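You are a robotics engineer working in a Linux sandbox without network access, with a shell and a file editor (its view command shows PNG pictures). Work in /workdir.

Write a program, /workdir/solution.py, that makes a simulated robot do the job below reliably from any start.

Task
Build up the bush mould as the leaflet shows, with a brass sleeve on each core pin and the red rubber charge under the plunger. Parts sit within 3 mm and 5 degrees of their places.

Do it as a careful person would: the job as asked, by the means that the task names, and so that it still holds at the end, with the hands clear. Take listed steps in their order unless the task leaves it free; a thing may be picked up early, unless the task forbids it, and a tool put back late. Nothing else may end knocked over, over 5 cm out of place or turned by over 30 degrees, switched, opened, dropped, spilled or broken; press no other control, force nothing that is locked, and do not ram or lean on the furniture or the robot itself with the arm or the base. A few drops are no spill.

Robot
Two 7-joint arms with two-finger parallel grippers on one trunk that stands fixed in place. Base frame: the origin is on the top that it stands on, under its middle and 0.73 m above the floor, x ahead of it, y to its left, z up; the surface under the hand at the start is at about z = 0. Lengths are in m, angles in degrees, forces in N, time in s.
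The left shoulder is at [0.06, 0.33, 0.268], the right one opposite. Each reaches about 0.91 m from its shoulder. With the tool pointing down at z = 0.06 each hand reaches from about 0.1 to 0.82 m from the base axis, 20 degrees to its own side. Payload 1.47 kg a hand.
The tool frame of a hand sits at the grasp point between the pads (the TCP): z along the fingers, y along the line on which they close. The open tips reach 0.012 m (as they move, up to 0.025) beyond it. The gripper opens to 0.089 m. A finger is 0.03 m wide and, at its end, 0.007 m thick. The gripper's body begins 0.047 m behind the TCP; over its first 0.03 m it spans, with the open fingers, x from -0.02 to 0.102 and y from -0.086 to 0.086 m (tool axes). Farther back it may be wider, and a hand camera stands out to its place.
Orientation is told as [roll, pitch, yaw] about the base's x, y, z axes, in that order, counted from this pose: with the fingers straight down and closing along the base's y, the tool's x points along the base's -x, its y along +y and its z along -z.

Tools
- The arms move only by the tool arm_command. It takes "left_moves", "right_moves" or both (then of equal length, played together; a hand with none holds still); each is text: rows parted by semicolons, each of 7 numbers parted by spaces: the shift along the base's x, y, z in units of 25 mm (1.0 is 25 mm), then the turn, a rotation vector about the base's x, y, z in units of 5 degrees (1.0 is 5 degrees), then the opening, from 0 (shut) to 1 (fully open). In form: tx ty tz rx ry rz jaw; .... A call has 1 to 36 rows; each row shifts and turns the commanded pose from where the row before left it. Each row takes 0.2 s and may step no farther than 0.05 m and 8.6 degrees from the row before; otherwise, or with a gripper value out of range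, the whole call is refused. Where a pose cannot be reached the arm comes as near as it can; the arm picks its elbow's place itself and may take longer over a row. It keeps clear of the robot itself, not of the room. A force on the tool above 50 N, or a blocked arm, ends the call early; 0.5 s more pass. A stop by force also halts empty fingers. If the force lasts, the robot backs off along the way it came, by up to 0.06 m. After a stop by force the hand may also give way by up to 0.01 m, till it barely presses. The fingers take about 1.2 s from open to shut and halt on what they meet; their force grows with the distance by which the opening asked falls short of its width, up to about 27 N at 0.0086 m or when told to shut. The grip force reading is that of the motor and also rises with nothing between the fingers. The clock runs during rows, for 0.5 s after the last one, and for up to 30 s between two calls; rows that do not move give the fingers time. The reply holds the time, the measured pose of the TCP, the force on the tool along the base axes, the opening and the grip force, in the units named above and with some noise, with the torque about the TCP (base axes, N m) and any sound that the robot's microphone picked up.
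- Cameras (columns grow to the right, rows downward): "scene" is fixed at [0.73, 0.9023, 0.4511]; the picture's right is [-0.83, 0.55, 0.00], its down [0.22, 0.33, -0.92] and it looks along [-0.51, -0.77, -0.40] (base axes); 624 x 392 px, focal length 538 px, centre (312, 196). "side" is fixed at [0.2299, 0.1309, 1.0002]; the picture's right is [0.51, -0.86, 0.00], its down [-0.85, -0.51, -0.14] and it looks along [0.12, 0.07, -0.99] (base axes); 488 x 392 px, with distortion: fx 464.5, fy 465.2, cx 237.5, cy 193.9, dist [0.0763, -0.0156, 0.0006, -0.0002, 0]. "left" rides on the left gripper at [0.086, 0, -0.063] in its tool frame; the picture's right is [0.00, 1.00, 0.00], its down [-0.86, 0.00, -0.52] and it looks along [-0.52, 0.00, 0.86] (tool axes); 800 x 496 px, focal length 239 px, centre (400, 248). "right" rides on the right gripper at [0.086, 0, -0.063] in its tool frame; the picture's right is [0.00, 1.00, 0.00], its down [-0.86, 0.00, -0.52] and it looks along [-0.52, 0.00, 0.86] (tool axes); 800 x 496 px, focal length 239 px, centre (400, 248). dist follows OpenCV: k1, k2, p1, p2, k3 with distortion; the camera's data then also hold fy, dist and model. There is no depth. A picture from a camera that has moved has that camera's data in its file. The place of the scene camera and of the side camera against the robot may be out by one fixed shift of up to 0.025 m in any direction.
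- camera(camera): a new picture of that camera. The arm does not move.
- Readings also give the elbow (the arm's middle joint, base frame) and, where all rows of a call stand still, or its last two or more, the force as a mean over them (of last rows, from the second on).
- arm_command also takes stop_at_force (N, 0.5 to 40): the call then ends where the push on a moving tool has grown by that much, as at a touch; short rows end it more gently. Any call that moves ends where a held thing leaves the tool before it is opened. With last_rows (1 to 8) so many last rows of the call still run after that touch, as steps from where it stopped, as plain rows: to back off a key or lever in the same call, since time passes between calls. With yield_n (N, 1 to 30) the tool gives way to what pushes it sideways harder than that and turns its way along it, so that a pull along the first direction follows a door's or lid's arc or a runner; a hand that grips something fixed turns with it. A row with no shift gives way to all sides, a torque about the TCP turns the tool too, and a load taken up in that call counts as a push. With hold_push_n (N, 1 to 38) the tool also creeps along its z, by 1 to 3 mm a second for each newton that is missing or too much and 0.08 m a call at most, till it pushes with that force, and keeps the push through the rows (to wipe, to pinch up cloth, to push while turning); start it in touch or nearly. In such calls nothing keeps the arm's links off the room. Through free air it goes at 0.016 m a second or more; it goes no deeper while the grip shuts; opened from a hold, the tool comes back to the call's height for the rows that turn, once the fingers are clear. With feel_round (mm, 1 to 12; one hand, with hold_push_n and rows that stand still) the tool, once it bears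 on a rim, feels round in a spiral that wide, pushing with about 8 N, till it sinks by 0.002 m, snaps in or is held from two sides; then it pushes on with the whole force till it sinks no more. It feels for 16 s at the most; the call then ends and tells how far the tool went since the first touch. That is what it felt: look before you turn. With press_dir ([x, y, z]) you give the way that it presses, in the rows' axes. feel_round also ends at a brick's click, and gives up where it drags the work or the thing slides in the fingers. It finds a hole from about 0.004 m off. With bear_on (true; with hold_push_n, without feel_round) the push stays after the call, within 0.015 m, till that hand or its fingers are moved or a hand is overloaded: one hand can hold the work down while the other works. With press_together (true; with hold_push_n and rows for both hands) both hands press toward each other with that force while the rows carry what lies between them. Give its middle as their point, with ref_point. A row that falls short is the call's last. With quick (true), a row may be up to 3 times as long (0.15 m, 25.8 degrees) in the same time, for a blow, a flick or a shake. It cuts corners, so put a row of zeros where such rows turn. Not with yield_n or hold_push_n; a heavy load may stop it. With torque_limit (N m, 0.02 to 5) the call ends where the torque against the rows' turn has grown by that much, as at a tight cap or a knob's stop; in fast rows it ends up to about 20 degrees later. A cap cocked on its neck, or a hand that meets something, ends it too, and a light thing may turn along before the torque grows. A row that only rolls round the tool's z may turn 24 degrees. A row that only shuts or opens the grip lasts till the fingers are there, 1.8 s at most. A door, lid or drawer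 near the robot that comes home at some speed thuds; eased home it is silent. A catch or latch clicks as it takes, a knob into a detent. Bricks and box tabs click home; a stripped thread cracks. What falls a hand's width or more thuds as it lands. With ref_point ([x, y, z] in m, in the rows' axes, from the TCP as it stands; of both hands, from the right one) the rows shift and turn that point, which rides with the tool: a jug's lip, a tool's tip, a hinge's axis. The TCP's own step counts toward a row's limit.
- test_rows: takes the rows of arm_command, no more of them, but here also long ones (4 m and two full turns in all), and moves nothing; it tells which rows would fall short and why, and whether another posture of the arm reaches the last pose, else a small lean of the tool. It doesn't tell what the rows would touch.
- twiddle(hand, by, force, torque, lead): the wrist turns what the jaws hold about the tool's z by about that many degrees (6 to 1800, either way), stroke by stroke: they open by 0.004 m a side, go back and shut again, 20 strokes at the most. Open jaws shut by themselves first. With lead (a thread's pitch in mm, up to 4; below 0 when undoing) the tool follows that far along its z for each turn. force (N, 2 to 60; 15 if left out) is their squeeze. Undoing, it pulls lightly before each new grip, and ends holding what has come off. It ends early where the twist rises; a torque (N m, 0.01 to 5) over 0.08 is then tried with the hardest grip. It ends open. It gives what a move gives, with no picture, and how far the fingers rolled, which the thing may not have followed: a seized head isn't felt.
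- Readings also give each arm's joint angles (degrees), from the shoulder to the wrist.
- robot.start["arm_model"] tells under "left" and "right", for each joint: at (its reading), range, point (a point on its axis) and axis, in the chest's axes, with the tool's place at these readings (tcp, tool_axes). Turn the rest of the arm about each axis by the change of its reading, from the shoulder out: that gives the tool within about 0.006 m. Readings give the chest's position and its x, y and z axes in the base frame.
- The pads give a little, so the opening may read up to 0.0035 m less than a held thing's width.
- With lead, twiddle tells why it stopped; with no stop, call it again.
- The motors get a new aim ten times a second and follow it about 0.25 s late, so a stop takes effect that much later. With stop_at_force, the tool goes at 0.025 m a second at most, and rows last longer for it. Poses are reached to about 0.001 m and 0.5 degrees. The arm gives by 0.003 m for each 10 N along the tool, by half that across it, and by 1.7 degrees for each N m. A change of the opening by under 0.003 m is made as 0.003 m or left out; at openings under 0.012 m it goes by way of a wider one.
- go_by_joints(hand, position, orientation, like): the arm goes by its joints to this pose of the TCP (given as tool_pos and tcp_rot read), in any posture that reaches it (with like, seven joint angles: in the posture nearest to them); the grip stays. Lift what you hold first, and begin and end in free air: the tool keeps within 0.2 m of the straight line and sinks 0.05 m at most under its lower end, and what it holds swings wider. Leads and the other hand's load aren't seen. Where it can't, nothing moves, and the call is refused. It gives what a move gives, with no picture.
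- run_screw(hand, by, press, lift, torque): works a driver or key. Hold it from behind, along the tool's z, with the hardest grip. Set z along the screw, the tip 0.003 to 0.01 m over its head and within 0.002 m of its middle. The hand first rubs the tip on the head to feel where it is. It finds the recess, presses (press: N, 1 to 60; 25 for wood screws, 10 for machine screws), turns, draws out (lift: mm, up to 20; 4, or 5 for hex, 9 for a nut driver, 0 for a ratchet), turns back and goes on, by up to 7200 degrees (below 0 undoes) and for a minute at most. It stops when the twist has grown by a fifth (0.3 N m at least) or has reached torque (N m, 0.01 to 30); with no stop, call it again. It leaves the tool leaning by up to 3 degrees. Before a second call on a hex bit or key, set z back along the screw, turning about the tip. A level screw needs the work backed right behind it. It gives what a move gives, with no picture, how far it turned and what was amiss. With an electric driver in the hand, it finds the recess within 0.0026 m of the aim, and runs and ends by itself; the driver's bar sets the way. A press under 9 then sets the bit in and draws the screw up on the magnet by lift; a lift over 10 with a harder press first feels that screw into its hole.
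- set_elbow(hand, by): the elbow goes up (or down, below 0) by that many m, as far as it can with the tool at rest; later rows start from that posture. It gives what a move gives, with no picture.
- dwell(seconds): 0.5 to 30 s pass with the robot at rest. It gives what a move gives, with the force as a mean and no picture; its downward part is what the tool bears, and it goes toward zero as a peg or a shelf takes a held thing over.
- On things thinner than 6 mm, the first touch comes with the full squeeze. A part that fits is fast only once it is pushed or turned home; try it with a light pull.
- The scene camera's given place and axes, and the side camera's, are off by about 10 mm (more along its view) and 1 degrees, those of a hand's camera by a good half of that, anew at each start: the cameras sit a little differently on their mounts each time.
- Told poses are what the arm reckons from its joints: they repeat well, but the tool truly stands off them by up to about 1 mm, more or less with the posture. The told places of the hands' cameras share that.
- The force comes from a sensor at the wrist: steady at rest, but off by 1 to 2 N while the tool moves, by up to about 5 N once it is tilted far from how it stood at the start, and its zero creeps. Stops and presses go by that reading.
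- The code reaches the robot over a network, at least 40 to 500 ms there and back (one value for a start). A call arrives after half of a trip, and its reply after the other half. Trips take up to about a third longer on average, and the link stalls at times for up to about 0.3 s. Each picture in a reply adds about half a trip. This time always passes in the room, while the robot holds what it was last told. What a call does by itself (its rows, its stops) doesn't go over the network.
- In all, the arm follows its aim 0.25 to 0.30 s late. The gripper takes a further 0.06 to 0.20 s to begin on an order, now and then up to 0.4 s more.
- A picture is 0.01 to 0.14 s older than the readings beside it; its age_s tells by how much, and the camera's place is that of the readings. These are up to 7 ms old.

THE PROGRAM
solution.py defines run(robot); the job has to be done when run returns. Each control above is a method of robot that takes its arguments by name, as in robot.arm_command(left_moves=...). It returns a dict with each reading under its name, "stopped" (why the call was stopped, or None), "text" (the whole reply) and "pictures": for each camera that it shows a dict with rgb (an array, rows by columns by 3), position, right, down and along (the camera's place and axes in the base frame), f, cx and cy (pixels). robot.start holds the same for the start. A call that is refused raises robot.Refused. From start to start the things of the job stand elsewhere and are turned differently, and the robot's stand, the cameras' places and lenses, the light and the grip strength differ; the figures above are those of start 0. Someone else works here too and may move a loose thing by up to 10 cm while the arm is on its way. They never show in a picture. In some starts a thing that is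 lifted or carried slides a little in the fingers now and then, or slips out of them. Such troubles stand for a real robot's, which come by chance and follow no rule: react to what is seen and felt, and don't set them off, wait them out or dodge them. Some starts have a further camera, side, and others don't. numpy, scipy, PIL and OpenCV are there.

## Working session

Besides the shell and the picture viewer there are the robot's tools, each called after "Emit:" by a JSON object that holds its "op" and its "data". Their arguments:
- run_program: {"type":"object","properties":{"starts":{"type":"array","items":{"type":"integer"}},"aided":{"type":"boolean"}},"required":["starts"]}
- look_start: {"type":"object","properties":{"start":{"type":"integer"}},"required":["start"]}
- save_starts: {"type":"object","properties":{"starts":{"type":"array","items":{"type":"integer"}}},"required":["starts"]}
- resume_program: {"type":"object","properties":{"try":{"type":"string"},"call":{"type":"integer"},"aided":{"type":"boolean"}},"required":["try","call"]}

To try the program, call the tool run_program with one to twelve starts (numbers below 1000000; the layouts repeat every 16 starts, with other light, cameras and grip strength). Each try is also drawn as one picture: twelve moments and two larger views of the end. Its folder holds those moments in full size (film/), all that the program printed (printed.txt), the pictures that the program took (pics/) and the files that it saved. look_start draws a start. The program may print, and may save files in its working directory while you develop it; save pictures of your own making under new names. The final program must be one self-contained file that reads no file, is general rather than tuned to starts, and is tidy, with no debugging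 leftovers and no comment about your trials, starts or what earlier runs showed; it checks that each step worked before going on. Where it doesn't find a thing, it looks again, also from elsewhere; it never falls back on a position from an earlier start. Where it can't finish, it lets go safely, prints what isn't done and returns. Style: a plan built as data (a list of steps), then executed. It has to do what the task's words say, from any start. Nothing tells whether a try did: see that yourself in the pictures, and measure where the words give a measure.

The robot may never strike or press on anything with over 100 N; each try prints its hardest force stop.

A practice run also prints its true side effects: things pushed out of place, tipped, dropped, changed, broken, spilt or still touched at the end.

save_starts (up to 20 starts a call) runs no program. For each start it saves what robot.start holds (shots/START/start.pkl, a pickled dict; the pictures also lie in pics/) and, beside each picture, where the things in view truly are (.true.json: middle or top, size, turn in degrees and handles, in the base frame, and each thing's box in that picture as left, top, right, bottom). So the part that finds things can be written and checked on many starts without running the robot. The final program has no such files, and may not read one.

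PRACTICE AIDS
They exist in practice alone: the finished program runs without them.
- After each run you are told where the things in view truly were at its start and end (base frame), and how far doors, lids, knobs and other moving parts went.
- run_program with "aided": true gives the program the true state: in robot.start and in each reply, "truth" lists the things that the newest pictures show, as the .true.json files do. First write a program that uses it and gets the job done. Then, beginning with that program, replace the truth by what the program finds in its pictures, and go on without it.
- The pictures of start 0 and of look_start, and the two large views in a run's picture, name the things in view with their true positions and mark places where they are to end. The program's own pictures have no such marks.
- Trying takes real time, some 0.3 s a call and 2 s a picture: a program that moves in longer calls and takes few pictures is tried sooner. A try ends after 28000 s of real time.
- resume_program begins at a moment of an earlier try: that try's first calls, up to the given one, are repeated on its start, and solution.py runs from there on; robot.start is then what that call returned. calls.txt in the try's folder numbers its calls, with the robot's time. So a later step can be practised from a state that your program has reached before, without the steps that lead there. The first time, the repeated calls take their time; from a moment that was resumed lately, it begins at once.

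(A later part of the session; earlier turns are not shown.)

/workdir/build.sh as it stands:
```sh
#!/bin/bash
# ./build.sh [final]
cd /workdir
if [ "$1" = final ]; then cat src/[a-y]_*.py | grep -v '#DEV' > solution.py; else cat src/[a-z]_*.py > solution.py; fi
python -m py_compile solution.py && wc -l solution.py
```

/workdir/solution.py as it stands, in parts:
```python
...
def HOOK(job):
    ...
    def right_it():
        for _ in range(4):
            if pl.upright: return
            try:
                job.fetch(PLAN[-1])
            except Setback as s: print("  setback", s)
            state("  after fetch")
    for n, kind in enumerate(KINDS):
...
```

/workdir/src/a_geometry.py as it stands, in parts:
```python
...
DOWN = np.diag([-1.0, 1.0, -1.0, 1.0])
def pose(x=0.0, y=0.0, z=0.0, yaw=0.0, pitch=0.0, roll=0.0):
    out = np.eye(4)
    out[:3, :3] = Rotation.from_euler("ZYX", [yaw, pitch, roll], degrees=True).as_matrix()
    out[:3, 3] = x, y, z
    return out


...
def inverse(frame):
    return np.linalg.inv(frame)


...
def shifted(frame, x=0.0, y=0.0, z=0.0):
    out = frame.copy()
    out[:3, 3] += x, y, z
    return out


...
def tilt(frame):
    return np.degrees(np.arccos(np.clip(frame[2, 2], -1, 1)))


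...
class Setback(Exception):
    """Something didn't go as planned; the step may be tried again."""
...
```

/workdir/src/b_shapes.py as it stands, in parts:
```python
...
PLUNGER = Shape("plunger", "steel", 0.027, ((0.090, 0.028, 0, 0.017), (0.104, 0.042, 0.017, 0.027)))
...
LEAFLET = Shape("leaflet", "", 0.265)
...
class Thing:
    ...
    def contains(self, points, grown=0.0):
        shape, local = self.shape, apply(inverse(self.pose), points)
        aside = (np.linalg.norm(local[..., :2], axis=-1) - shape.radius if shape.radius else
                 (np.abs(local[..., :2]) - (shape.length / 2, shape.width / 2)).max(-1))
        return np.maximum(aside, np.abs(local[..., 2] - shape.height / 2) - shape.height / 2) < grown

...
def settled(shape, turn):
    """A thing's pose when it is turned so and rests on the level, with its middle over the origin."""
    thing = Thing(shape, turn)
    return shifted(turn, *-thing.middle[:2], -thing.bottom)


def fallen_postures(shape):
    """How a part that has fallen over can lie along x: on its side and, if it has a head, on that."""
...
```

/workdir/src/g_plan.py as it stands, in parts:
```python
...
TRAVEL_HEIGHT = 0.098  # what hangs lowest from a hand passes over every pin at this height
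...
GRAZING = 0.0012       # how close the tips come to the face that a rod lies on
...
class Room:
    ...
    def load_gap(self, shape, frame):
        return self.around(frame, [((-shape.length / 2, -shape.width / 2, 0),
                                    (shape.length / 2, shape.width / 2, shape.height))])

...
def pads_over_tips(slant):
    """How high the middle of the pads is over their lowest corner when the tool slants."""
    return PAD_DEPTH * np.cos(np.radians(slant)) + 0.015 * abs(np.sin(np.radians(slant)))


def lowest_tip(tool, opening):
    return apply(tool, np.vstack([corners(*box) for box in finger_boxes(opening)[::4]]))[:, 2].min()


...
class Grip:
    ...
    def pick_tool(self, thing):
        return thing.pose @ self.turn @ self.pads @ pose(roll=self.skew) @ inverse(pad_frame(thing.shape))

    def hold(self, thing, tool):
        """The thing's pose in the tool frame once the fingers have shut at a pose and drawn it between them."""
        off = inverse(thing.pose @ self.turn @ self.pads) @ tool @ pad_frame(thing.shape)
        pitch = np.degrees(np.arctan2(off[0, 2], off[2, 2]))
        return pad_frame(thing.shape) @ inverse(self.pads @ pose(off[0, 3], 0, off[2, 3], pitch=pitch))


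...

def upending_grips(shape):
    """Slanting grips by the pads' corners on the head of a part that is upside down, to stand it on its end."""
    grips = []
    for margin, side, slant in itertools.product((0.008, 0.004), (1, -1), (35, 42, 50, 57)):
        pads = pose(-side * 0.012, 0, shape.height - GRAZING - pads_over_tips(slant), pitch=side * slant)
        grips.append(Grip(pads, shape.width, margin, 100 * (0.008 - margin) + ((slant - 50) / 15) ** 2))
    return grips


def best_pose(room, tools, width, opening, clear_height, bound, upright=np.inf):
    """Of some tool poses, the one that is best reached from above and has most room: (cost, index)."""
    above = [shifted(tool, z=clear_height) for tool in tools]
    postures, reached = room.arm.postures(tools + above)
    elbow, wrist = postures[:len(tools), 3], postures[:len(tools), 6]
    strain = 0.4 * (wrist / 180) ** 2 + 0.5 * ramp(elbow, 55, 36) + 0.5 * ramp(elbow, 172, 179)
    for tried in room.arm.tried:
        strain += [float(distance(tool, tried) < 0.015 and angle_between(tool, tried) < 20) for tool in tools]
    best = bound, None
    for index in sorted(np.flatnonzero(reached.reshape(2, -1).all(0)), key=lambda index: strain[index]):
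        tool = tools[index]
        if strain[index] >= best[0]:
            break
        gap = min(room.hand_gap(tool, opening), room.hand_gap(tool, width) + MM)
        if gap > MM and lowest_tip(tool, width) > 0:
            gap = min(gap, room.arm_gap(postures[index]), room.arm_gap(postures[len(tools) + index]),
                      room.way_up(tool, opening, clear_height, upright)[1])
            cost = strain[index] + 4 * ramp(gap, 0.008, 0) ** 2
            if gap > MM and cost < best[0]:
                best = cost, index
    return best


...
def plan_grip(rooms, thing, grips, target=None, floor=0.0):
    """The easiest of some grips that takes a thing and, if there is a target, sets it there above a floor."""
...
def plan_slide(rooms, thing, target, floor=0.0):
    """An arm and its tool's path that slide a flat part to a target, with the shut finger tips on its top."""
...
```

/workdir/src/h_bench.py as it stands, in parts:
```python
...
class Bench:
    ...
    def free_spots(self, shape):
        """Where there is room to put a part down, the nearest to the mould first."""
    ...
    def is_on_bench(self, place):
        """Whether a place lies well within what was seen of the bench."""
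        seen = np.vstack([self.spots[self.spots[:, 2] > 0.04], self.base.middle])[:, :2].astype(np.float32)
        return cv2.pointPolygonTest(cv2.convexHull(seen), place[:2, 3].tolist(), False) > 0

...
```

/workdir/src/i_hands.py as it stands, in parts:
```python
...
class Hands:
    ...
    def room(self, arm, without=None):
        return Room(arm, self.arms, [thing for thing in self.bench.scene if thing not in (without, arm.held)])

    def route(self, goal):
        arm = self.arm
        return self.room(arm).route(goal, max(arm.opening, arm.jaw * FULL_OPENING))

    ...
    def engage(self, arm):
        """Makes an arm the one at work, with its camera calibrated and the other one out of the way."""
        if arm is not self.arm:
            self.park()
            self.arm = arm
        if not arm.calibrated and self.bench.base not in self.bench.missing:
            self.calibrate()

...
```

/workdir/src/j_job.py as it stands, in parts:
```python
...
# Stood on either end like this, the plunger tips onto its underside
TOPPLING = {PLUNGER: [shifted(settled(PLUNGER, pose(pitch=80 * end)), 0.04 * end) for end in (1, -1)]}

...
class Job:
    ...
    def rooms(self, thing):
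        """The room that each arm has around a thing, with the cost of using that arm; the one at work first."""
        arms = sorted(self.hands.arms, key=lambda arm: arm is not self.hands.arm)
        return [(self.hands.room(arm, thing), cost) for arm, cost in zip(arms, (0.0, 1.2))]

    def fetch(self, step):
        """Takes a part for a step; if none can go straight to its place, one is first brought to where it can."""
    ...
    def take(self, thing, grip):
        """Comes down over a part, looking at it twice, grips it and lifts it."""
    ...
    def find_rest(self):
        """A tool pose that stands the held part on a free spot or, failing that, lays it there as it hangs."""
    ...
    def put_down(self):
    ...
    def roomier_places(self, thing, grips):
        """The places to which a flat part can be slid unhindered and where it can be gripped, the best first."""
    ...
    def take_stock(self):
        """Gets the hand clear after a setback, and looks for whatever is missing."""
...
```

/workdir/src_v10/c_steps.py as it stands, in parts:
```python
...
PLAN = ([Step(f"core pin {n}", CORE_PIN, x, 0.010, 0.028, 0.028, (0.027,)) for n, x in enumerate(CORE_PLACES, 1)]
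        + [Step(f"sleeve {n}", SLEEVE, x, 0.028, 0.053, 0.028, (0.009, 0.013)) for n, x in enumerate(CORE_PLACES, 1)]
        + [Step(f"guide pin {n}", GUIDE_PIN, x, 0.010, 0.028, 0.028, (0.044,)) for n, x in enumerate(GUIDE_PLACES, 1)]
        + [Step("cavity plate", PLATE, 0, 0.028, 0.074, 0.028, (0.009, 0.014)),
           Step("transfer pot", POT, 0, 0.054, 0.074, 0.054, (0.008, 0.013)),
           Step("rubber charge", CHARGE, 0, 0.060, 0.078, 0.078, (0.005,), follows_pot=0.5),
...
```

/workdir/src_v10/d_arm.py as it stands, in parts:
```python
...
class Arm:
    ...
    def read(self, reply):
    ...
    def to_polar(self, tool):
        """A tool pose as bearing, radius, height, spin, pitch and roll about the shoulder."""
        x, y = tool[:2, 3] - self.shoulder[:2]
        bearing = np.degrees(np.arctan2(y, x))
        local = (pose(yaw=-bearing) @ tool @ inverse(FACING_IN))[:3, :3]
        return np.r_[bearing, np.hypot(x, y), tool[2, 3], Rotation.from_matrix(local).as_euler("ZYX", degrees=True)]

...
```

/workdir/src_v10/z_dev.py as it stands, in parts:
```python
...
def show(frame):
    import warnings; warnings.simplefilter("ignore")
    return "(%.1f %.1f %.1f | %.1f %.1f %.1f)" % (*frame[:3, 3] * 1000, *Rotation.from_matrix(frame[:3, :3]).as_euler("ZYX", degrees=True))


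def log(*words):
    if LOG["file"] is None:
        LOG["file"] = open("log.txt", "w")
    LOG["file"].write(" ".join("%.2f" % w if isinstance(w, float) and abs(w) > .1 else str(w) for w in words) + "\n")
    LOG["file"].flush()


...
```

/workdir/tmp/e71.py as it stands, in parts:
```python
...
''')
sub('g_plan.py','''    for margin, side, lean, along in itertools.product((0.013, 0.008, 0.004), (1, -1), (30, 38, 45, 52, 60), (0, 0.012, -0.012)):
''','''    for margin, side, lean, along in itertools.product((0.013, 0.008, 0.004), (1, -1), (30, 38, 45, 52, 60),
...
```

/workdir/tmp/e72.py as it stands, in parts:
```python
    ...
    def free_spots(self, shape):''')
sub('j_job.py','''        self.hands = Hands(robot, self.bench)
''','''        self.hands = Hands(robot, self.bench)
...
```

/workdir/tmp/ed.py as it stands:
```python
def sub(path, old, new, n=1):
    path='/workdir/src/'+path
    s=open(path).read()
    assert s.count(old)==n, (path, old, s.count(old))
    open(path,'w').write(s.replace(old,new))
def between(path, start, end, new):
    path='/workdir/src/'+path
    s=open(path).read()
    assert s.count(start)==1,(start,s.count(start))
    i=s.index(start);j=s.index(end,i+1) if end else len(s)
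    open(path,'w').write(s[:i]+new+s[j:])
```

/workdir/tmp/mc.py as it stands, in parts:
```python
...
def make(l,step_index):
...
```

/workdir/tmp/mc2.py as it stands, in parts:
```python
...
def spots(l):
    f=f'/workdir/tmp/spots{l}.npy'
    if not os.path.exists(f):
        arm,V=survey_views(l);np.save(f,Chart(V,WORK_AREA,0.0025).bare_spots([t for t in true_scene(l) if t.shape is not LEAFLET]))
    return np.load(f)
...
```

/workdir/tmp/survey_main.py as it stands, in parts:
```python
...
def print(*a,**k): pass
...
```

Emit:
{"op": "resume_program", "data": {"try": "038_start2001", "call": 22}}

```text
start 2001: the program ran to its end; ended at 119 s after 24 calls; force stops 0; side effects: tm ram on the floor; picture: runs/044_start2001/film.png
truly, at the start (base frame, m): mould base middle [0.349, 0.196, 0.014], turned -141.0 degrees; core pin middle [0.199, 0.117, 0.026], turned 102.0 degrees; core pin middle [0.158, 0.108, 0.026], turned 102.0 degrees; core pin middle [0.117, 0.099, 0.026], turned 102.0 degrees; guide pin middle [0.195, 0.069, 0.036], turned 102.0 degrees; guide pin middle [0.14, 0.057, 0.036], turned 102.0 degrees; brass sleeve middle [0.287, 0.45, 0.013], turned -164.0 degrees; brass sleeve middle [0.48, 0.167, 0.013], turned -115.0 degrees; brass sleeve middle [0.203, 0.218, 0.013], turned 176.0 degrees; cavity plate middle [0.485, 0.332, 0.013], turned -117.0 degrees; transfer pot middle [0.587, 0.292, 0.012], turned -138.0 degrees; rubber charge middle [0.201, 0.342, 0.006], turned -99.0 degrees; mould plunger middle [0.444, 0.476, 0.014], turned 104.0 degrees; mould leaflet middle [0.547, 0.002, 0.133], turned -144.0 degrees; rubber puck middle [0.548, 0.513, 0.006], turned 135.0 degrees; rubber puck middle [0.59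, 0.47, 0.006], turned 135.0 degrees
truly, at the end (base frame, m): mould base middle [0.349, 0.196, 0.014], turned -141.0 degrees; core pin middle [0.199, 0.117, 0.026], turned 102.0 degrees; core pin middle [0.158, 0.108, 0.026], turned 102.0 degrees; core pin middle [0.117, 0.099, 0.026], turned 102.0 degrees; guide pin middle [0.195, 0.069, 0.036], turned 102.0 degrees; guide pin middle [0.14, 0.057, 0.036], turned 102.0 degrees; brass sleeve middle [0.267, 0.437, 0.013], turned -172.0 degrees; brass sleeve middle [0.48, 0.167, 0.013], turned -115.0 degrees; brass sleeve middle [0.203, 0.218, 0.013], turned 176.0 degrees; cavity plate middle [0.485, 0.332, 0.013], turned -117.0 degrees; transfer pot middle [0.587, 0.292, 0.012], turned -138.0 degrees; rubber charge middle [0.201, 0.342, 0.006], turned -99.0 degrees; mould plunger middle [-0.028, 0.539, -0.626], turned 22.0 degrees; rubber puck middle [0.548, 0.513, 0.006], turned 135.0 degrees; rubber puck middle [0.59, 0.47, 0.006], turned 135.0 degrees; rubber puck middle [0.59, 0.554, 0.006], turned 135.0 degrees
hook: hook: nowhere
 line 1483, in follow
    self.heed(self.arm.follow(path))
    ~~~~~~~~~^^^^^^^^^^^^^^^^^^^^^^^
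  File "solution.py", line 1480, in heed
    raise Setback("the part has slipped out of the fingers" if slipped else "something is in the way")
<run_path>.Setback: the part has slipped out of the fingers
```

```bash
cd /workdir; cut -c1-190 runs/044*/log.txt | grep -v "^    view" | sed -n 8,45p
```

```text
    70.3 l (329.5 191.0 157.7 | -164.9 -0.2 0.0) F[-0.1, -0.2, -0.1] T[0.02, -0.01, 0.0] w52.8 g0 j[11, 155, 37] 
    74.5 l (348.1 175.9 163.1 | -94.8 0.3 -0.2) F[-0.1, -0.1, 0.4] T[0.01, -0.02, 0.0] w52.8 g0 j[24, 150, 103] 
calibrate left (95.0 -1.8 -69.9 | -0.5 -31.0 0.8) (348.6 195.9 -0.0 | -141.1 0.1 0.1) [0.89, 0.84, 0.89, 0.91, 0.83]
grip left 0.29 (12.0 0.0 29.0 | 0.0 58.0 0.0) 0.042 0.056 0.0
    83.6 l (437.0 500.8 123.8 | 103.7 57.9 -0.1) F[0.8, -0.3, 0.2] T[0.06, 0.07, -0.08] w56.0 g0 j[-99, 119, -95] 
   doubt plunger 0.62 (444.2 476.2 0.0 | 103.9 0.0 0.0)
   search plunger [444, 476, 14]u 0.62*0.64 [447, 464, 13]u 0.27*0.55 [419, 350, 14]u 0.21*0.54
    89.0 l (438.4 500.9 64.9 | 103.7 57.9 -0.1) F[0.8, -0.2, 0.4] T[0.06, 0.08, -0.08] w56.0 g0 j[-106, 118, -99] 
   doubt plunger 0.64 (444.5 476.4 0.0 | 104.1 0.0 0.0)
   search plunger [444, 476, 14]u 0.65*0.59 [427, 369, 13]u 0.21*0.52 [444, 399, 14]u 0.14*0.52
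    94.1 l (438.4 500.9 37.8 | 104.3 58.0 -0.0) F[0.9, 0.0, 0.4] T[0.05, 0.09, -0.11] w56.0 g0 j[-109, 118, -100] 
at pick (0.5 -0.1 0.0 | -0.1 0.0 0.2)
   doubt plunger 0.54 (444.5 476.6 0.0 | 104.0 0.0 0.0)
   search plunger [445, 477, 13]u 0.54*0.61 [425, 370, 14]u 0.18*0.53 [446, 396, 14]u 0.17*0.51
    97.9 l (438.4 501.0 37.9 | 104.3 58.0 -0.0) F[0.9, 0.1, 0.7] T[0.1, 0.07, -0.07] w42.0 g28 j[-109, 118, -100] 
    101.1 l (438.3 500.8 135.9 | 104.4 58.4 0.1) F[0.9, -0.1, -2.5] T[0.07, 0.09, -0.11] w42.0 g27 j[-97, 119, -94] 
hold (0.69, '(-0.1 -0.0 -0.0 | -0.0 0.0 0.0)') (0.79, '(0.1 0.2 -2.2 | -0.3 0.3 0.0)') (0.8, '(0.2 0.1 -2.1 | -0.3 0.7 -0.0)')
elbow
    106.0 l (438.7 500.1 135.9 | 104.3 58.4 0.1) F[0.4, 0.1, -2.3] T[0.08, 0.05, -0.05] w42.0 g27 j[-108, 120, -114] 
UNWIND [69.0, -52.0, -108.0, 120.0, 5.0, 68.0, -114.0]
    108.6 l (438.6 500.4 236.4 | 104.0 58.1 0.0) F[0.9, -0.2, -2.4] T[0.08, 0.08, -0.1] w42.0 g27 j[-96, 116, -108] 
    112.0 l (379.3 473.4 420.4 | 104.1 58.4 -0.1) F[0.7, 0.0, -2.5] T[0.05, 0.07, -0.09] w42.0 g28 j[-69, 109, -94] 
    115.5 l (187.3 602.0 399.5 | -115.1 -0.3 0.0) F[-0.1, -0.2, -2.1] T[0.05, -0.02, 0.0] w42.0 g27 j[0, 118, 0] 
    118.8 l (382.0 439.8 308.2 | -178.8 19.8 0.2) F[0.1, -0.3, 0.2] T[0.05, 0.02, 0.01] w13.3 g2 j[8, 146, -32] stopped in row 12 (left hand): the held thing left the tool; the commanded pos
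SOUND ['heard: thud']
STOPPED stopped in row 12 (left hand): the held thing left the tool; the commanded pose is now the measured one
Traceback (most recent call last):
  File "solution.py", line 2103, in run
    real_run(Spy(robot))
    ~~~~~~~~^^^^^^^^^^^^
  File "solution.py", line 2126, in real_run
    HOOK(job)
    ~~~~^^^^^
  File "solution.py", line 2172, in HOOK
    if hands.arm.held and hands.arm.grips: job.put_down()
                                           ~~~~~~~~~~~~^^
  File "solution.py", line 1794, in put_down
    hands.go(shifted(self.find_rest(), z=TRAVEL_HEIGHT))
```

View /workdir/runs/044_start2001/film.png

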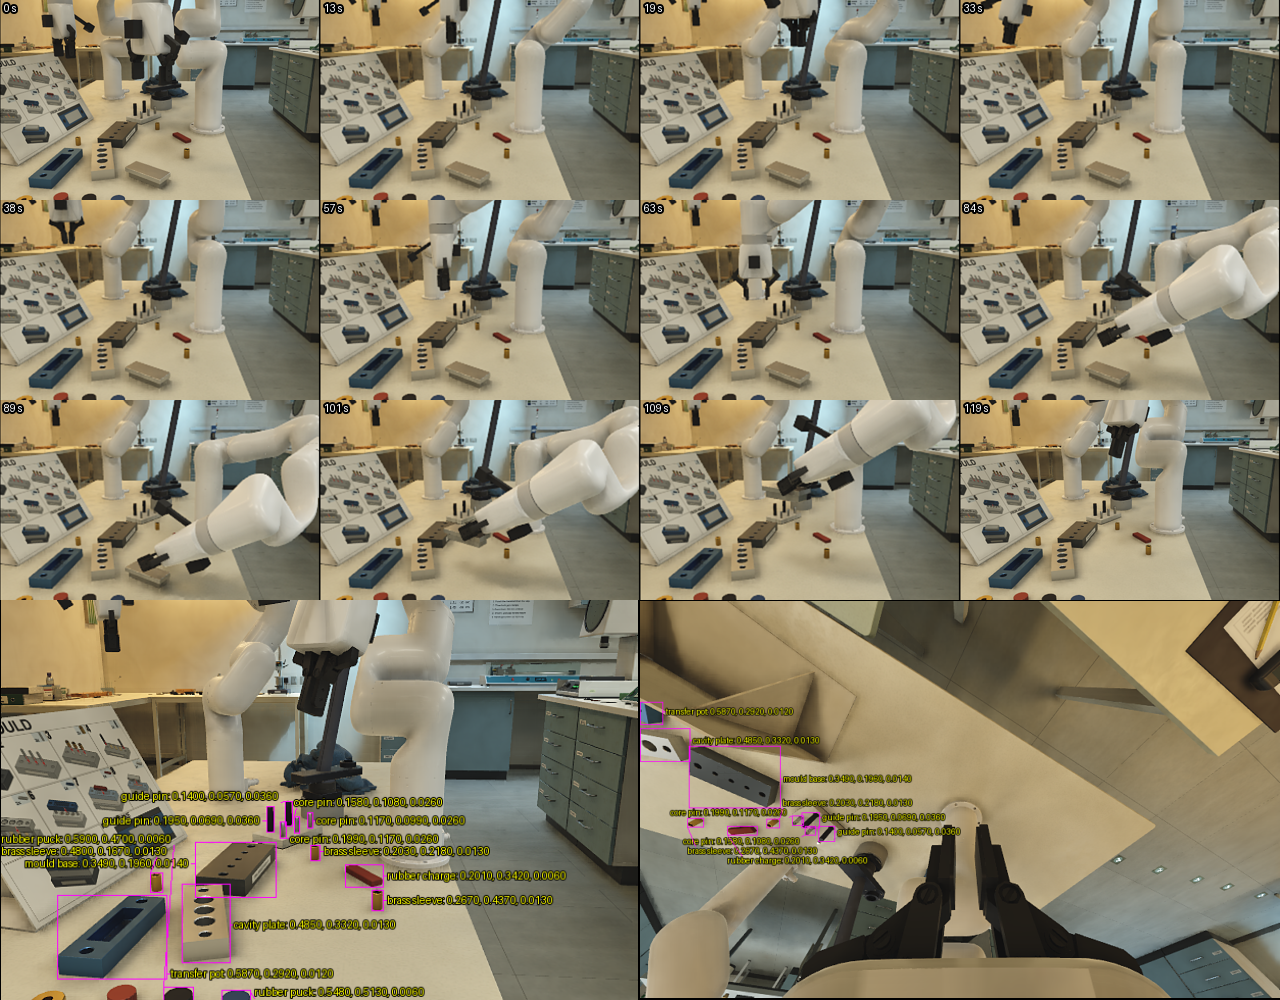

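```bash
cd /workdir; for d in runs/0[23]*; do n=$(grep -c go_by_joints $d/calls.txt); [ $n -gt 2 ] && echo "$(basename $d) $n"; done; echo; ls -d runs/0[23]* | wc -l; grep -l UNWIND runs/*/log.txt | while read f; do echo $f; grep -B2 UNWIND $f | cut -c1-150 | head -8; done | head -60; for d in runs/03[4-9]*; do echo -n "$(basename $d | sed 's/.*start//'):$(tail -1 $d/calls.txt | awk '{print $2}') "; done
```

```text
028_start1003 3
039_start2008 3

79
runs/042_start2015/log.txt
elbow
    5340.5 r (542.5 -795.6 157.0 | 44.2 -0.2 -0.3) F[-0.2, -0.3, -0.9] T[0.06, -0.06, -0.04] w30.0 g0 j[-21, 63, 84] 
UNWIND [-32.0, 47.0, -21.0, 63.0, 16.0, 72.0, 84.0]
--
elbow
    5361.2 r (436.4 -737.3 162.9 | -135.3 0.1 0.0) F[2.8, 2.9, 2.9] T[0.02, -0.08, -0.1] w30.9 g0 j[-26, 102, -99] 
UNWIND [-25.0, 21.0, -26.0, 102.0, 11.0, 58.0, -99.0]
--
runs/044_start2001/log.txt
elbow
    106.0 l (438.7 500.1 135.9 | 104.3 58.4 0.1) F[0.4, 0.1, -2.3] T[0.08, 0.05, -0.05] w42.0 g27 j[-108, 120, -114] 
UNWIND [69.0, -52.0, -108.0, 120.0, 5.0, 68.0, -114.0]
80:911.6 81:760.6 82:708.7 83:608.5 84:575.8 85:714.6 86:741.2 87:638.9 88:692.8 89:801.3 90:585.4 91:970.6 92:723.4 93:635.1 94:687.4 95:1003.5 91:774.3 91:773.7 2000:683.7 2001:873.6 2002:1047.1 2003:730.8 2004:625.0 2005:813.5 2006:722.8 2007:735.7 91:594.1 2008:904.1 2009:691.6 2010:878.8 2011:743.0 2012:707.5 2013:1068.4 2014:747.7 2015:450.8 
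```

```bash
cd /workdir; python - <<'E'
import sys; sys.path.insert(0,'tmp')
from ed import *
sub('g_plan.py','(1, -1), (35, 42, 50, 57)):','(1, -1), (42, 50)):')
sub('g_plan.py','100 * (0.008 - margin) + ((slant - 50) / 15) ** 2))','100 * (0.008 - margin) + slant / 50))')
sub('j_job.py','pose(pitch=80 * end)','pose(pitch=85 * end)')
E
cat tmp/mc2.py | head -60
```

```text
exec(open('/workdir/tmp/mc.py').read().split("if __name__")[0])
import os
def spots(l):
    f=f'/workdir/tmp/spots{l}.npy'
    if not os.path.exists(f):
        arm,V=survey_views(l);np.save(f,Chart(V,WORK_AREA,0.0025).bare_spots([t for t in true_scene(l) if t.shape is not LEAFLET]))
    return np.load(f)
def report(job,step,t,tag):
    job.bench.spots=spots(l);t0=time.time()
    places=job.roomier_places(t,upright_grips(step.shape,step.tips,skews=SKEWS));t1=time.time();rooms=job.rooms(t)
    for n,p in enumerate(places):
        r=plan_slide(rooms,t,p)
        if r: break
    else: print(tag,t.middle[:2],'NO SLIDE',len(places),round(time.time()-t0));return
    arm,path=r
    print(tag,t.middle[:2],'by',(p-t.pose)[:2,3],n,len(places),arm.name,'tool',show(inverse(t.pose)@path[0]@DOWN),'tilt %.0f'%tilt(path[0]@DOWN),round(t1-t0),round(time.time()-t1),flush=True)
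if __name__=='__main__':
    l=15;job=make(15,8);t=next(x for x in job.bench.things if x.shape is PLATE);t.pose=pose(.773,-.038,0,180);report(job,PLAN[8],t,'2015')
    for part in (0,1):
        for l,si,k in pickle.load(open(f'/workdir/tmp/bad{part}.pkl','rb')):
            job=make(l,si);step=PLAN[si];b=job.bench
            t=next(x for x in b.things if x.shape is step.shape and x.holder is not b.base)
            displace(job,t,np.random.default_rng([l,si,k]));report(job,step,t,f'{l} {step.title} {k}')
```

```bash
cd /workdir; cat tmp/mc.py | head -50; cat > tmp/mc5.py <<'E'
exec(open('/workdir/tmp/mc2.py').read().split("if __name__=='__main__':\n    l=15")[0])
for l in map(int,sys.argv[1:]):
    for k in range(3):
        job=make(l,11);b=job.bench;b.spots=spots(l);rng=np.random.default_rng([l,k])
        t=next(x for x in b.things if x.shape is PLUNGER)
        a,c=t.middle,b.base.middle
        for _ in range(200):
            xy=(a+(c-a)*rng.random())[:2]+rng.normal(0,.05,2)
            t.pose=pose(*xy,0,rng.uniform(0,360))@fallen_postures(PLUNGER)[1]
            if b.is_on_bench(t.pose) and job.hands.room(job.hands.left,t).load_gap(PLUNGER,t.pose)>0.002 and not any(o.contains(t.middle) for o in b.scene if o is not t and o.shape is not LEAFLET): break
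        t0=time.time();g=plan_grip(job.rooms(t),t,upending_grips(PLUNGER))
        if not g:
            pl=job.roomier_places(t,upending_grips(PLUNGER));r=next(filter(None,(plan_slide(job.rooms(t),t,p) for p in pl)),None)
            print(l,k,xy,'no grip; places',len(pl),'slide',bool(r),round(time.time()-t0),flush=True);continue
        arm=g.arm;job.hands.arm=arm;pick=g.pick_tool(t);arm.held=t;arm.hold=g.hold(t,pick);arm.tool=shifted(pick,z=.1);arm.opening=.042;arm.jaw=0
        pol=arm.to_polar(pick);d=pose(yaw=-pol[0])[:3,:3]@pick[:3,2]
        try:
            r=job.find_rest();d2=pose(yaw=-arm.to_polar(r)[0])[:3,:3]@r[:3,2]
            print(l,k,xy,arm.name,'cost %.1f'%g.cost,'dir',d.round(2),'camera up' if pick[2,0]>0 else 'camera down','rest tilt %.0f'%tilt(r@arm.hold),r[:3,3],d2.round(2),round(time.time()-t0),flush=True)
        except Setback as s: print(l,k,xy,s)
E
(timeout 550 python tmp/mc5.py 0 1 2 3 4 5 6 7 > tmp/o1.txt 2>&1 &) ; timeout 550 python tmp/mc5.py 8 9 10 11 12 13 14 15 > tmp/o2.txt 2>&1; sleep 15; cat tmp/o1.txt tmp/o2.txt
```

```text
exec(open('/workdir/tmp/dev.py').read())
for f in sorted(glob.glob('/workdir/src/[ij]_*.py')): exec(compile(''.join(l for l in open(f) if '#DEV' not in l),f,'exec'))
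ST=pickle.load(open('/workdir/shots/0/start.pkl','rb'))
class Done(Exception): pass
def make(l,step_index):
    job=Job(types.SimpleNamespace(start=ST,Refused=Exception));b=job.bench
    free=list(b.things)
    for t in true_scene(l):
        if t.shape in STORES: continue
        m=next(x for x in free if x.shape is t.shape);free.remove(m)
        move_group(b.group(m),t.pose) if t.shape is not LEAFLET else setattr(m,'pose',t.pose)
    b.missing=[x for x in free if x.shape not in STORES]
    for step in PLAN[:step_index]:
        t=min((x for x in b.things if x.shape is step.shape and x.holder is not b.base),key=lambda x:distance(x.pose,b.base.pose))
        t.holder=None;t.pose=b.target(step);t.holder=b.base
    for a in job.hands.arms:
        a.tool=a.parked;a.angles=a.postures(a.parked)[0][0]
    return job
def outcome(job,step):
    def take(thing,grip): job.taken=thing,grip
    def put_down(): raise Done('via')
    job.take,job.put_down=take,put_down
    try:
        job.fetch(step);return 'direct'
    except Done as d: return str(d)
    except Setback as s: return 'none'
def displace(job,thing,rng,least=0.004):
    b=job.bench;g=b.group(thing);before=g[0].pose
    while True:
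        a,r=rng.uniform(0,2*np.pi),rng.uniform(0.04,0.1)
        move_group(g,shifted(before,r*np.cos(a),r*np.sin(a)))
        sk=g[0].skin()
        ok=all(not o.contains(sk,least).any() and not g[0].contains(o.skin(),least).any() for o in b.scene if o not in g and o.shape is not LEAFLET)
        lf=apply(inverse(b.leaflet.pose),sk)
        ok&=not((np.abs(lf[:,0])<0.215)&(np.abs(lf[:,1])<0.105)).any()
        tb=trunk_balls(job.hands.arms)
        ok&=(np.linalg.norm(sk[:,None]-tb[:,:3],axis=2)-tb[:,3]).min()>0
        if ok: return r*np.cos(a),r*np.sin(a)
if __name__=='__main__':
    import collections
    N=int(sys.argv[1]);part=int(sys.argv[2]);res=collections.Counter();bad=[]
    for l in range(part,16,2):
        for si in (0,5,6,8,9,10,11):
            for k in range(N):
                job=make(l,si);step=PLAN[si];b=job.bench
                t=next(x for x in b.things if x.shape is step.shape and x.holder is not b.base)
                d=displace(job,t,np.random.default_rng([l,si,k]))
                o=outcome(job,step);res[step.title,o]+=1
                if o=='none': bad.append((l,si,k));print(l,step.title,k,b.group(t)[0].middle[:2],round(heading(t.pose)),flush=True)
    print(sorted(res.items()));pickle.dump(bad,open(f'/workdir/tmp/bad{part}.pkl','wb'))
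0 0 [0.464 0.424] left cost 1.1 dir [ 0.5   0.45 -0.74] camera up rest tilt 85 [0.359 0.188 0.073] [-0.79 -0.08 -0.6 ] 0
0 1 [0.491 0.472] no grip; places 4 slide True 2
0 2 [0.429 0.534] no grip; places 0 slide False 3
1 0 [0.436 0.349] no grip; places 4 slide True 2
1 1 [0.475 0.392] left cost 1.1 dir [-0.47 -0.48 -0.74] camera up rest tilt 85 [0.299 0.372 0.073] [-0.79 -0.14 -0.6 ] 0
1 2 [0.443 0.382] left cost 1.1 dir [-0.02 -0.67 -0.74] camera up rest tilt 85 [0.297 0.36  0.073] [-0.79  0.1  -0.6 ] 0
2 0 [0.329 0.463] no grip; places 0 slide False 2
2 1 [0.434 0.535] left cost 1.1 dir [ 0.44  0.51 -0.74] camera up rest tilt 85 [0.417 0.28  0.073] [-0.79 -0.11 -0.6 ] 0
2 2 [0.38  0.423] no grip; places 0 slide False 2
3 0 [ 0.529 -0.044] left cost 1.0 dir [ 0.05 -0.67 -0.74] camera up rest tilt 85 [0.337 0.3   0.073] [-0.79 -0.09 -0.6 ] 0
3 1 [ 0.504 -0.01 ] right cost 2.3 dir [ 0.29 -0.6  -0.74] camera up rest tilt 85 [0.337 0.274 0.073] [ 0.72 -0.34 -0.6 ] 0
3 2 [ 0.467 -0.002] left cost 1.3 dir [-0.11 -0.76 -0.64] camera up rest tilt 85 [0.337 0.3   0.074] [-0.7  -0.08 -0.71] 0
4 0 [0.259 0.371] no grip; places 0 slide False 2
4 1 [0.351 0.409] no grip; places 11 slide True 2
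4 2 [0.409 0.365] left cost 1.1 dir [-0.27 -0.61 -0.74] camera up rest tilt 85 [0.279 0.412 0.073] [-0.8   0.01 -0.6 ] 0
5 0 [ 0.615 -0.033] left cost 1.0 dir [ 0.42  0.52 -0.74] camera up rest tilt 85 [0.563 0.246 0.073] [-0.52 -0.61 -0.6 ] 0
5 1 [ 0.618 -0.032] left cost 1.0 dir [ 0.33  0.58 -0.74] camera up rest tilt 85 [0.563 0.246 0.073] [-0.52 -0.61 -0.6 ] 0
5 2 [0.7   0.041] left cost 1.0 dir [ 0.3   0.6  -0.74] camera up rest tilt 85 [0.563 0.246 0.073] [-0.52 -0.61 -0.6 ] 0
6 0 [0.516 0.207] left cost 1.1 dir [ 0.29 -0.6  -0.74] camera up rest tilt 85 [0.379 0.208 0.073] [-0.8  -0.01 -0.6 ] 0
6 1 [0.571 0.179] left cost 1.1 dir [-0.42 -0.52 -0.74] camera up rest tilt 85 [0.399 0.228 0.073] [-0.8   0.04 -0.6 ] 0
6 2 [0.5   0.015] no grip; places 2 slide True 1
7 0 [0.582 0.018] left cost 2.0 dir [ 0.26 -0.72 -0.64] camera up rest tilt 85 [0.398 0.148 0.074] [-0.7  -0.1  -0.71] 0
7 1 [ 0.6  -0.05] no grip; places 10 slide True 1
7 2 [0.596 0.025] left cost 1.0 dir [ 0.04 -0.67 -0.74] camera up rest tilt 85 [0.479 0.168 0.073] [-0.8  -0.02 -0.6 ] 0
8 0 [0.447 0.617] left cost 1.1 dir [-0.39 -0.54 -0.74] camera up rest tilt 85 [0.519 0.432 0.073] [-0.79 -0.1  -0.6 ] 0
8 1 [0.356 0.654] left cost 1.1 dir [ 0.18 -0.65 -0.74] camera up rest tilt 85 [0.519 0.432 0.073] [-0.79 -0.1  -0.6 ] 0
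8 2 [0.402 0.63 ] left cost 1.2 dir [-0.58 -0.33 -0.74] camera up rest tilt 85 [0.519 0.432 0.073] [-0.79 -0.1  -0.6 ] 0
9 0 [0.352 0.344] no grip; places 4 slide True 3
9 1 [0.399 0.32 ] left cost 1.1 dir [ 0.41 -0.53 -0.74] camera up rest tilt 85 [0.701 0.372 0.073] [ 0.73 -0.32 -0.6 ] 0
9 2 [0.442 0.396] left cost 1.1 dir [ 0.55  0.38 -0.74] camera up rest tilt 85 [0.297 0.3   0.073] [-0.79 -0.1  -0.6 ] 0
10 0 [0.412 0.361] left cost 1.1 dir [ 0.28 -0.61 -0.74] camera up rest tilt 85 [0.437 0.16  0.073] [-0.73 -0.33 -0.6 ] 0
10 1 [0.462 0.476] left cost 1.1 dir [ 0.51 -0.43 -0.74] camera up rest tilt 85 [0.437 0.16  0.073] [-0.73 -0.33 -0.6 ] 0
10 2 [0.398 0.416] no grip; places 0 slide False 3
11 0 [0.494 0.562] no grip; places 6 slide True 2
11 1 [0.464 0.513] no grip; places 5 slide True 2
11 2 [0.44  0.433] no grip; places 4 slide True 2
12 0 [0.271 0.14 ] left cost 1.1 dir [ 0.02  0.67 -0.74] camera up rest tilt 85 [0.337 0.34  0.073] [-0.8   0.03 -0.6 ] 0
12 1 [0.326 0.149] left cost 1.1 dir [-0.18  0.65 -0.74] camera up rest tilt 85 [0.337 0.34  0.073] [-0.8   0.03 -0.6 ] 0
12 2 [0.337 0.176] left cost 1.2 dir [-0.46  0.49 -0.74] camera up rest tilt 85 [0.337 0.34  0.073] [-0.8   0.03 -0.6 ] 0
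13 0 [0.808 0.269] no grip; places 3 slide True 3
13 1 [0.728 0.052] left cost 1.4 dir [ 0.1  -0.66 -0.74] camera up rest tilt 85 [ 0.316 -0.162  0.073] [ 0.63 -0.49 -0.6 ] 0
13 2 [0.575 0.098] no grip; places 13 slide True 1
14 0 [0.326 0.474] no grip; places 0 slide False 3
14 1 [0.36  0.358] left cost 1.2 dir [-0.33 -0.58 -0.74] camera up rest tilt 85 [0.563 0.326 0.073] [-0.61 -0.52 -0.6 ] 0
14 2 [0.368 0.316] no grip; places 5 slide True 2
15 0 [0.639 0.056] left cost 1.0 dir [ 0.49  0.45 -0.74] camera up rest tilt 85 [0.477 0.28  0.073] [-0.79 -0.09 -0.6 ] 0
15 1 [0.609 0.054] no grip; places 8 slide True 1
15 2 [0.627 0.067] right cost 2.2 dir [ 0.37  0.55 -0.74] camera up rest tilt 85 [0.336 0.182 0.073] [ 0.63  0.5  -0.6 ] 0
```

```bash
cd /workdir; python - <<'E'
import sys; sys.path.insert(0,'tmp')
from ed import *
between('g_plan.py','def upending_grips(shape):','def best_pose(room,','''def upending_grips(shape):
    """Grips on the head of a part that is upside down; those that slant enough let it be stood on its end."""
    grips = []
    for margin, side, slant in itertools.product((0.008, 0.004), (1, -1), (50, 42, 25, 0)):
        pads = pose(-side * 0.012, 0, shape.height - GRAZING - pads_over_tips(slant), pitch=side * slant)
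        grips.append(Grip(pads, shape.width, margin, 100 * (0.008 - margin) + abs(slant - 44) / 5))
    return grips


''')
s=open('/workdir/tmp/mc5.py').read()
s=s[:s.index("        t0=time.time();g=")]+'''        out=[]
        for rep in range(4):
            job.hands.arm.held=None
            for a_ in job.hands.arms: a_.tool=a_.parked
            g=plan_grip(job.rooms(t),t,upending_grips(PLUNGER))
            if not g: out.append('no grip');break
            arm=g.arm;job.hands.arm=arm;pick=g.pick_tool(t);arm.held=t;arm.hold=g.hold(t,pick);arm.tool=shifted(pick,z=.1);arm.opening=.042;arm.jaw=0;arm.tried.append(pick)
            try: r=job.find_rest()
            except Setback as s: out.append(str(s));break
            t.pose=r@arm.hold;out.append('%s slant %.0f -> tilt %.0f'%(arm.name[0],tilt(pick@DOWN),tilt(t.pose)))
            if tilt(t.pose)<100: break
        if len(out)>1 or 'tilt 85' not in out[0]: print(l,k,xy,out,flush=True)
'''
open('/workdir/tmp/mc5.py','w').write(s)
E
(timeout 550 python tmp/mc5.py 0 1 2 3 4 5 6 7 > tmp/o1.txt 2>&1 &) ; timeout 550 python tmp/mc5.py 8 9 10 11 12 13 14 15 > tmp/o2.txt 2>&1; sleep 30; cat tmp/o1.txt tmp/o2.txt
```

```text
6 2 [0.5   0.015] ['no grip']
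7 1 [ 0.6  -0.05] ['no grip']
13 0 [0.808 0.269] ['l slant 25 -> tilt 180', 'l slant 42 -> tilt 85']
15 1 [0.609 0.054] ['l slant 0 -> tilt 180', 'r slant 42 -> tilt 85']
```

```bash
cd /workdir; cat > tmp/hook_flip.py <<'E'
def HOOK(job):
    bench, hands = job.bench, job.hands
    pl = next(t for t in bench.things if t.shape is PLUNGER)
    hands.engage(hands.left)
    real = job.find_rest
    def rest_as(postures, skip):
        def find():
            arm, room = hands.arm, hands.room(hands.arm)
            spots = [s for s in bench.free_spots(PLUNGER) if 0.3 < np.hypot(*(s - arm.shoulder)[:2]) < 0.6]
            for spot in (spots[skip:] + spots[:skip])[:24:2]:
                for posture in postures:
                    tool = posture @ inverse(arm.hold); tips = lowest_tip(tool, .042)
                    if tips < -0.01: continue
                    tools = [pose(*spot[:2], max(0, .001 - tips), yaw) @ tool for yaw in range(0, 360, 20)]
                    i = best_pose(room, tools, .042, arm.opening + .009, TRAVEL_HEIGHT, 1.5)[1]
                    if i is not None and hands.route(shifted(tools[i], z=TRAVEL_HEIGHT)): return tools[i]
            raise Setback("hook: nowhere")
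        return find
    def state(tag):
        job.take_stock(); print(tag, show(pl.pose)); log("STATE", tag, show(pl.pose))
    def right_it():
        for _ in range(4):
            if pl.upright: return
            try:
                job.fetch(PLAN[-1])
            except Setback as s:
                print("  setback", s)
                if hands.arm.held and hands.arm.grips: job.put_down()
            state("  after fetch")
    for n, kind in enumerate(KINDS):
        if kind == "flip":
            grips = [Grip(pose(side * .02, 0, .012 + pads_over_tips(s), pitch=side * s) @ DOWN, .042, .007, 0) for s in (30, 38, 45) for side in (1, -1)]
            postures = [shifted(settled(PLUNGER, pose(pitch=109 * e)), -.04 * e) for e in (1, -1)]
        else:
            grips = [Grip(pose(0, 0, .020 + pads_over_tips(0)) @ DOWN, .042, .007, 0)]
            postures = [shifted(settled(PLUNGER, pose(roll=52 * e)), z=0) for e in (1, -1)]
        chosen, arm = None, hands.arm
        for g in grips:
            g = plan_grip(job.rooms(pl)[:1], pl, [g])
            if g:
                arm.held, arm.hold, keep = pl, g.hold(pl, g.pick_tool(pl)), arm.tool
                arm.tool = shifted(g.pick_tool(pl), z=.11)
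                try: rest_as(postures, 9 * n)(); chosen = g
                except Setback: pass
                arm.held, arm.tool = None, keep
                if chosen: break
        if not chosen: print("hook: no way to", kind); continue
        try:
            job.take(pl, chosen)
            job.find_rest = rest_as(postures, 9 * n)
            job.put_down()
        except Setback as s: print("hook:", s)
        job.find_rest = real
        if hands.arm.held and hands.arm.grips: job.put_down()
        state(kind)
        right_it()
KINDS = ["flip", "flip", "side"]
E
grep -c . runs/039_start2015/calls.txt; sed -n 18,26p runs/039_start2015/calls.txt; sed -n 18,26p runs/038_start2007/calls.txt; grep -L "slipped\|where it was" runs/03[89]*/printed.txt
```

```text
218
18 32.8 s arm_command
19 32.9 s camera
20 39.3 s arm_command
21 39.4 s camera
22 42.5 s arm_command
23 42.6 s camera
24 76.0 s arm_command
25 76.1 s camera
26 80.2 s arm_command
18 37.9 s arm_command
19 38.2 s camera
20 44.8 s arm_command
21 45.0 s camera
22 48.4 s arm_command
23 48.7 s camera
24 82.6 s arm_command
25 82.9 s camera
26 84.2 s set_elbow
runs/038_start2004/printed.txt
runs/038_start91/printed.txt
runs/039_start2009/printed.txt
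runs/039_start2010/printed.txt
```

```bash
cd /workdir; sed -n 18,26p runs/039_start2010/calls.txt;  python tmp/harness.py 10 0 tmp/hook_flip.py
```

```text
18 35.1 s arm_command
19 35.3 s camera
20 41.8 s arm_command
21 42.0 s camera
22 45.2 s arm_command
23 45.4 s camera
24 78.8 s arm_command
25 79.0 s camera
26 83.1 s arm_command
2106 solution.py
```

Emit:
{"op": "resume_program", "data": {"try": "039_start2010", "call": 20}}

```text
start 2010: the program ran to its end; ended at 716 s after 201 calls; force stops 0; side effects: none; picture: runs/045_start2010/film.png
truly, at the start (base frame, m): mould base middle [0.329, 0.233, 0.014], turned -134.0 degrees; core pin middle [0.256, 0.057, 0.026], turned 112.0 degrees; core pin middle [0.216, 0.041, 0.026], turned 112.0 degrees; core pin middle [0.177, 0.026, 0.026], turned 112.0 degrees; guide pin middle [0.259, 0.009, 0.036], turned 112.0 degrees; guide pin middle [0.207, -0.012, 0.036], turned 112.0 degrees; brass sleeve middle [0.255, 0.272, 0.013], turned -47.0 degrees; brass sleeve middle [0.419, 0.325, 0.013], turned 16.0 degrees; brass sleeve middle [0.388, 0.127, 0.013], turned 32.0 degrees; cavity plate middle [0.252, 0.447, 0.013], turned 66.0 degrees; transfer pot middle [0.59, 0.28, 0.012], turned 67.0 degrees; rubber charge middle [0.446, 0.19, 0.006], turned 117.0 degrees; mould plunger middle [0.486, 0.41, 0.014], turned 30.0 degrees; mould leaflet middle [0.583, 0.001, 0.133], turned -139.0 degrees; pin block middle [0.225, 0.02, 0.009], turned -158.0 degrees; rubber puck middle [0.548, 0.513, 0.006], turned 135.0 degrees
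truly, at the end (base frame, m): mould base middle [0.329, 0.233, 0.014], turned -134.0 degrees; core pin middle [0.256, 0.057, 0.026], turned 112.0 degrees; core pin middle [0.216, 0.041, 0.026], turned 112.0 degrees; core pin middle [0.177, 0.026, 0.026], turned 112.0 degrees; guide pin middle [0.259, 0.009, 0.036], turned 112.0 degrees; guide pin middle [0.207, -0.012, 0.036], turned 112.0 degrees; brass sleeve middle [0.255, 0.272, 0.013], turned -47.0 degrees; brass sleeve middle [0.419, 0.325, 0.013], turned 16.0 degrees; brass sleeve middle [0.388, 0.127, 0.013], turned 32.0 degrees; cavity plate middle [0.252, 0.447, 0.013], turned 66.0 degrees; transfer pot middle [0.59, 0.28, 0.012], turned 67.0 degrees; rubber charge middle [0.446, 0.19, 0.006], turned 117.0 degrees; mould plunger middle [0.429, 0.524, 0.014], turned -160.0 degrees; mould leaflet middle [0.583, 0.001, 0.133], turned -139.0 degrees; rubber puck middle [0.633, 0.428, 0.006], turned 135.0 degrees; thumb nut middle [0.697, 0.4, 0.009], turned 135.0 degrees
flip (421.2 521.2 27.0 | 139.4 0.0 180.0)
how(pl.pose))
    ~~~~~~~~~~~~~~^^
  File "solution.py", line 1973, in take_stock
    hands.seek(self.bench.missing[0])
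    ~~~~~~~~~~^^^^^^^^^^^^^^^^^^^^^^^
  File "solution.py", line 1646, in seek
    raise Lost(f"the {thing.shape.name} can't be found")
<run_path>.Lost: the plunger can't be found
```

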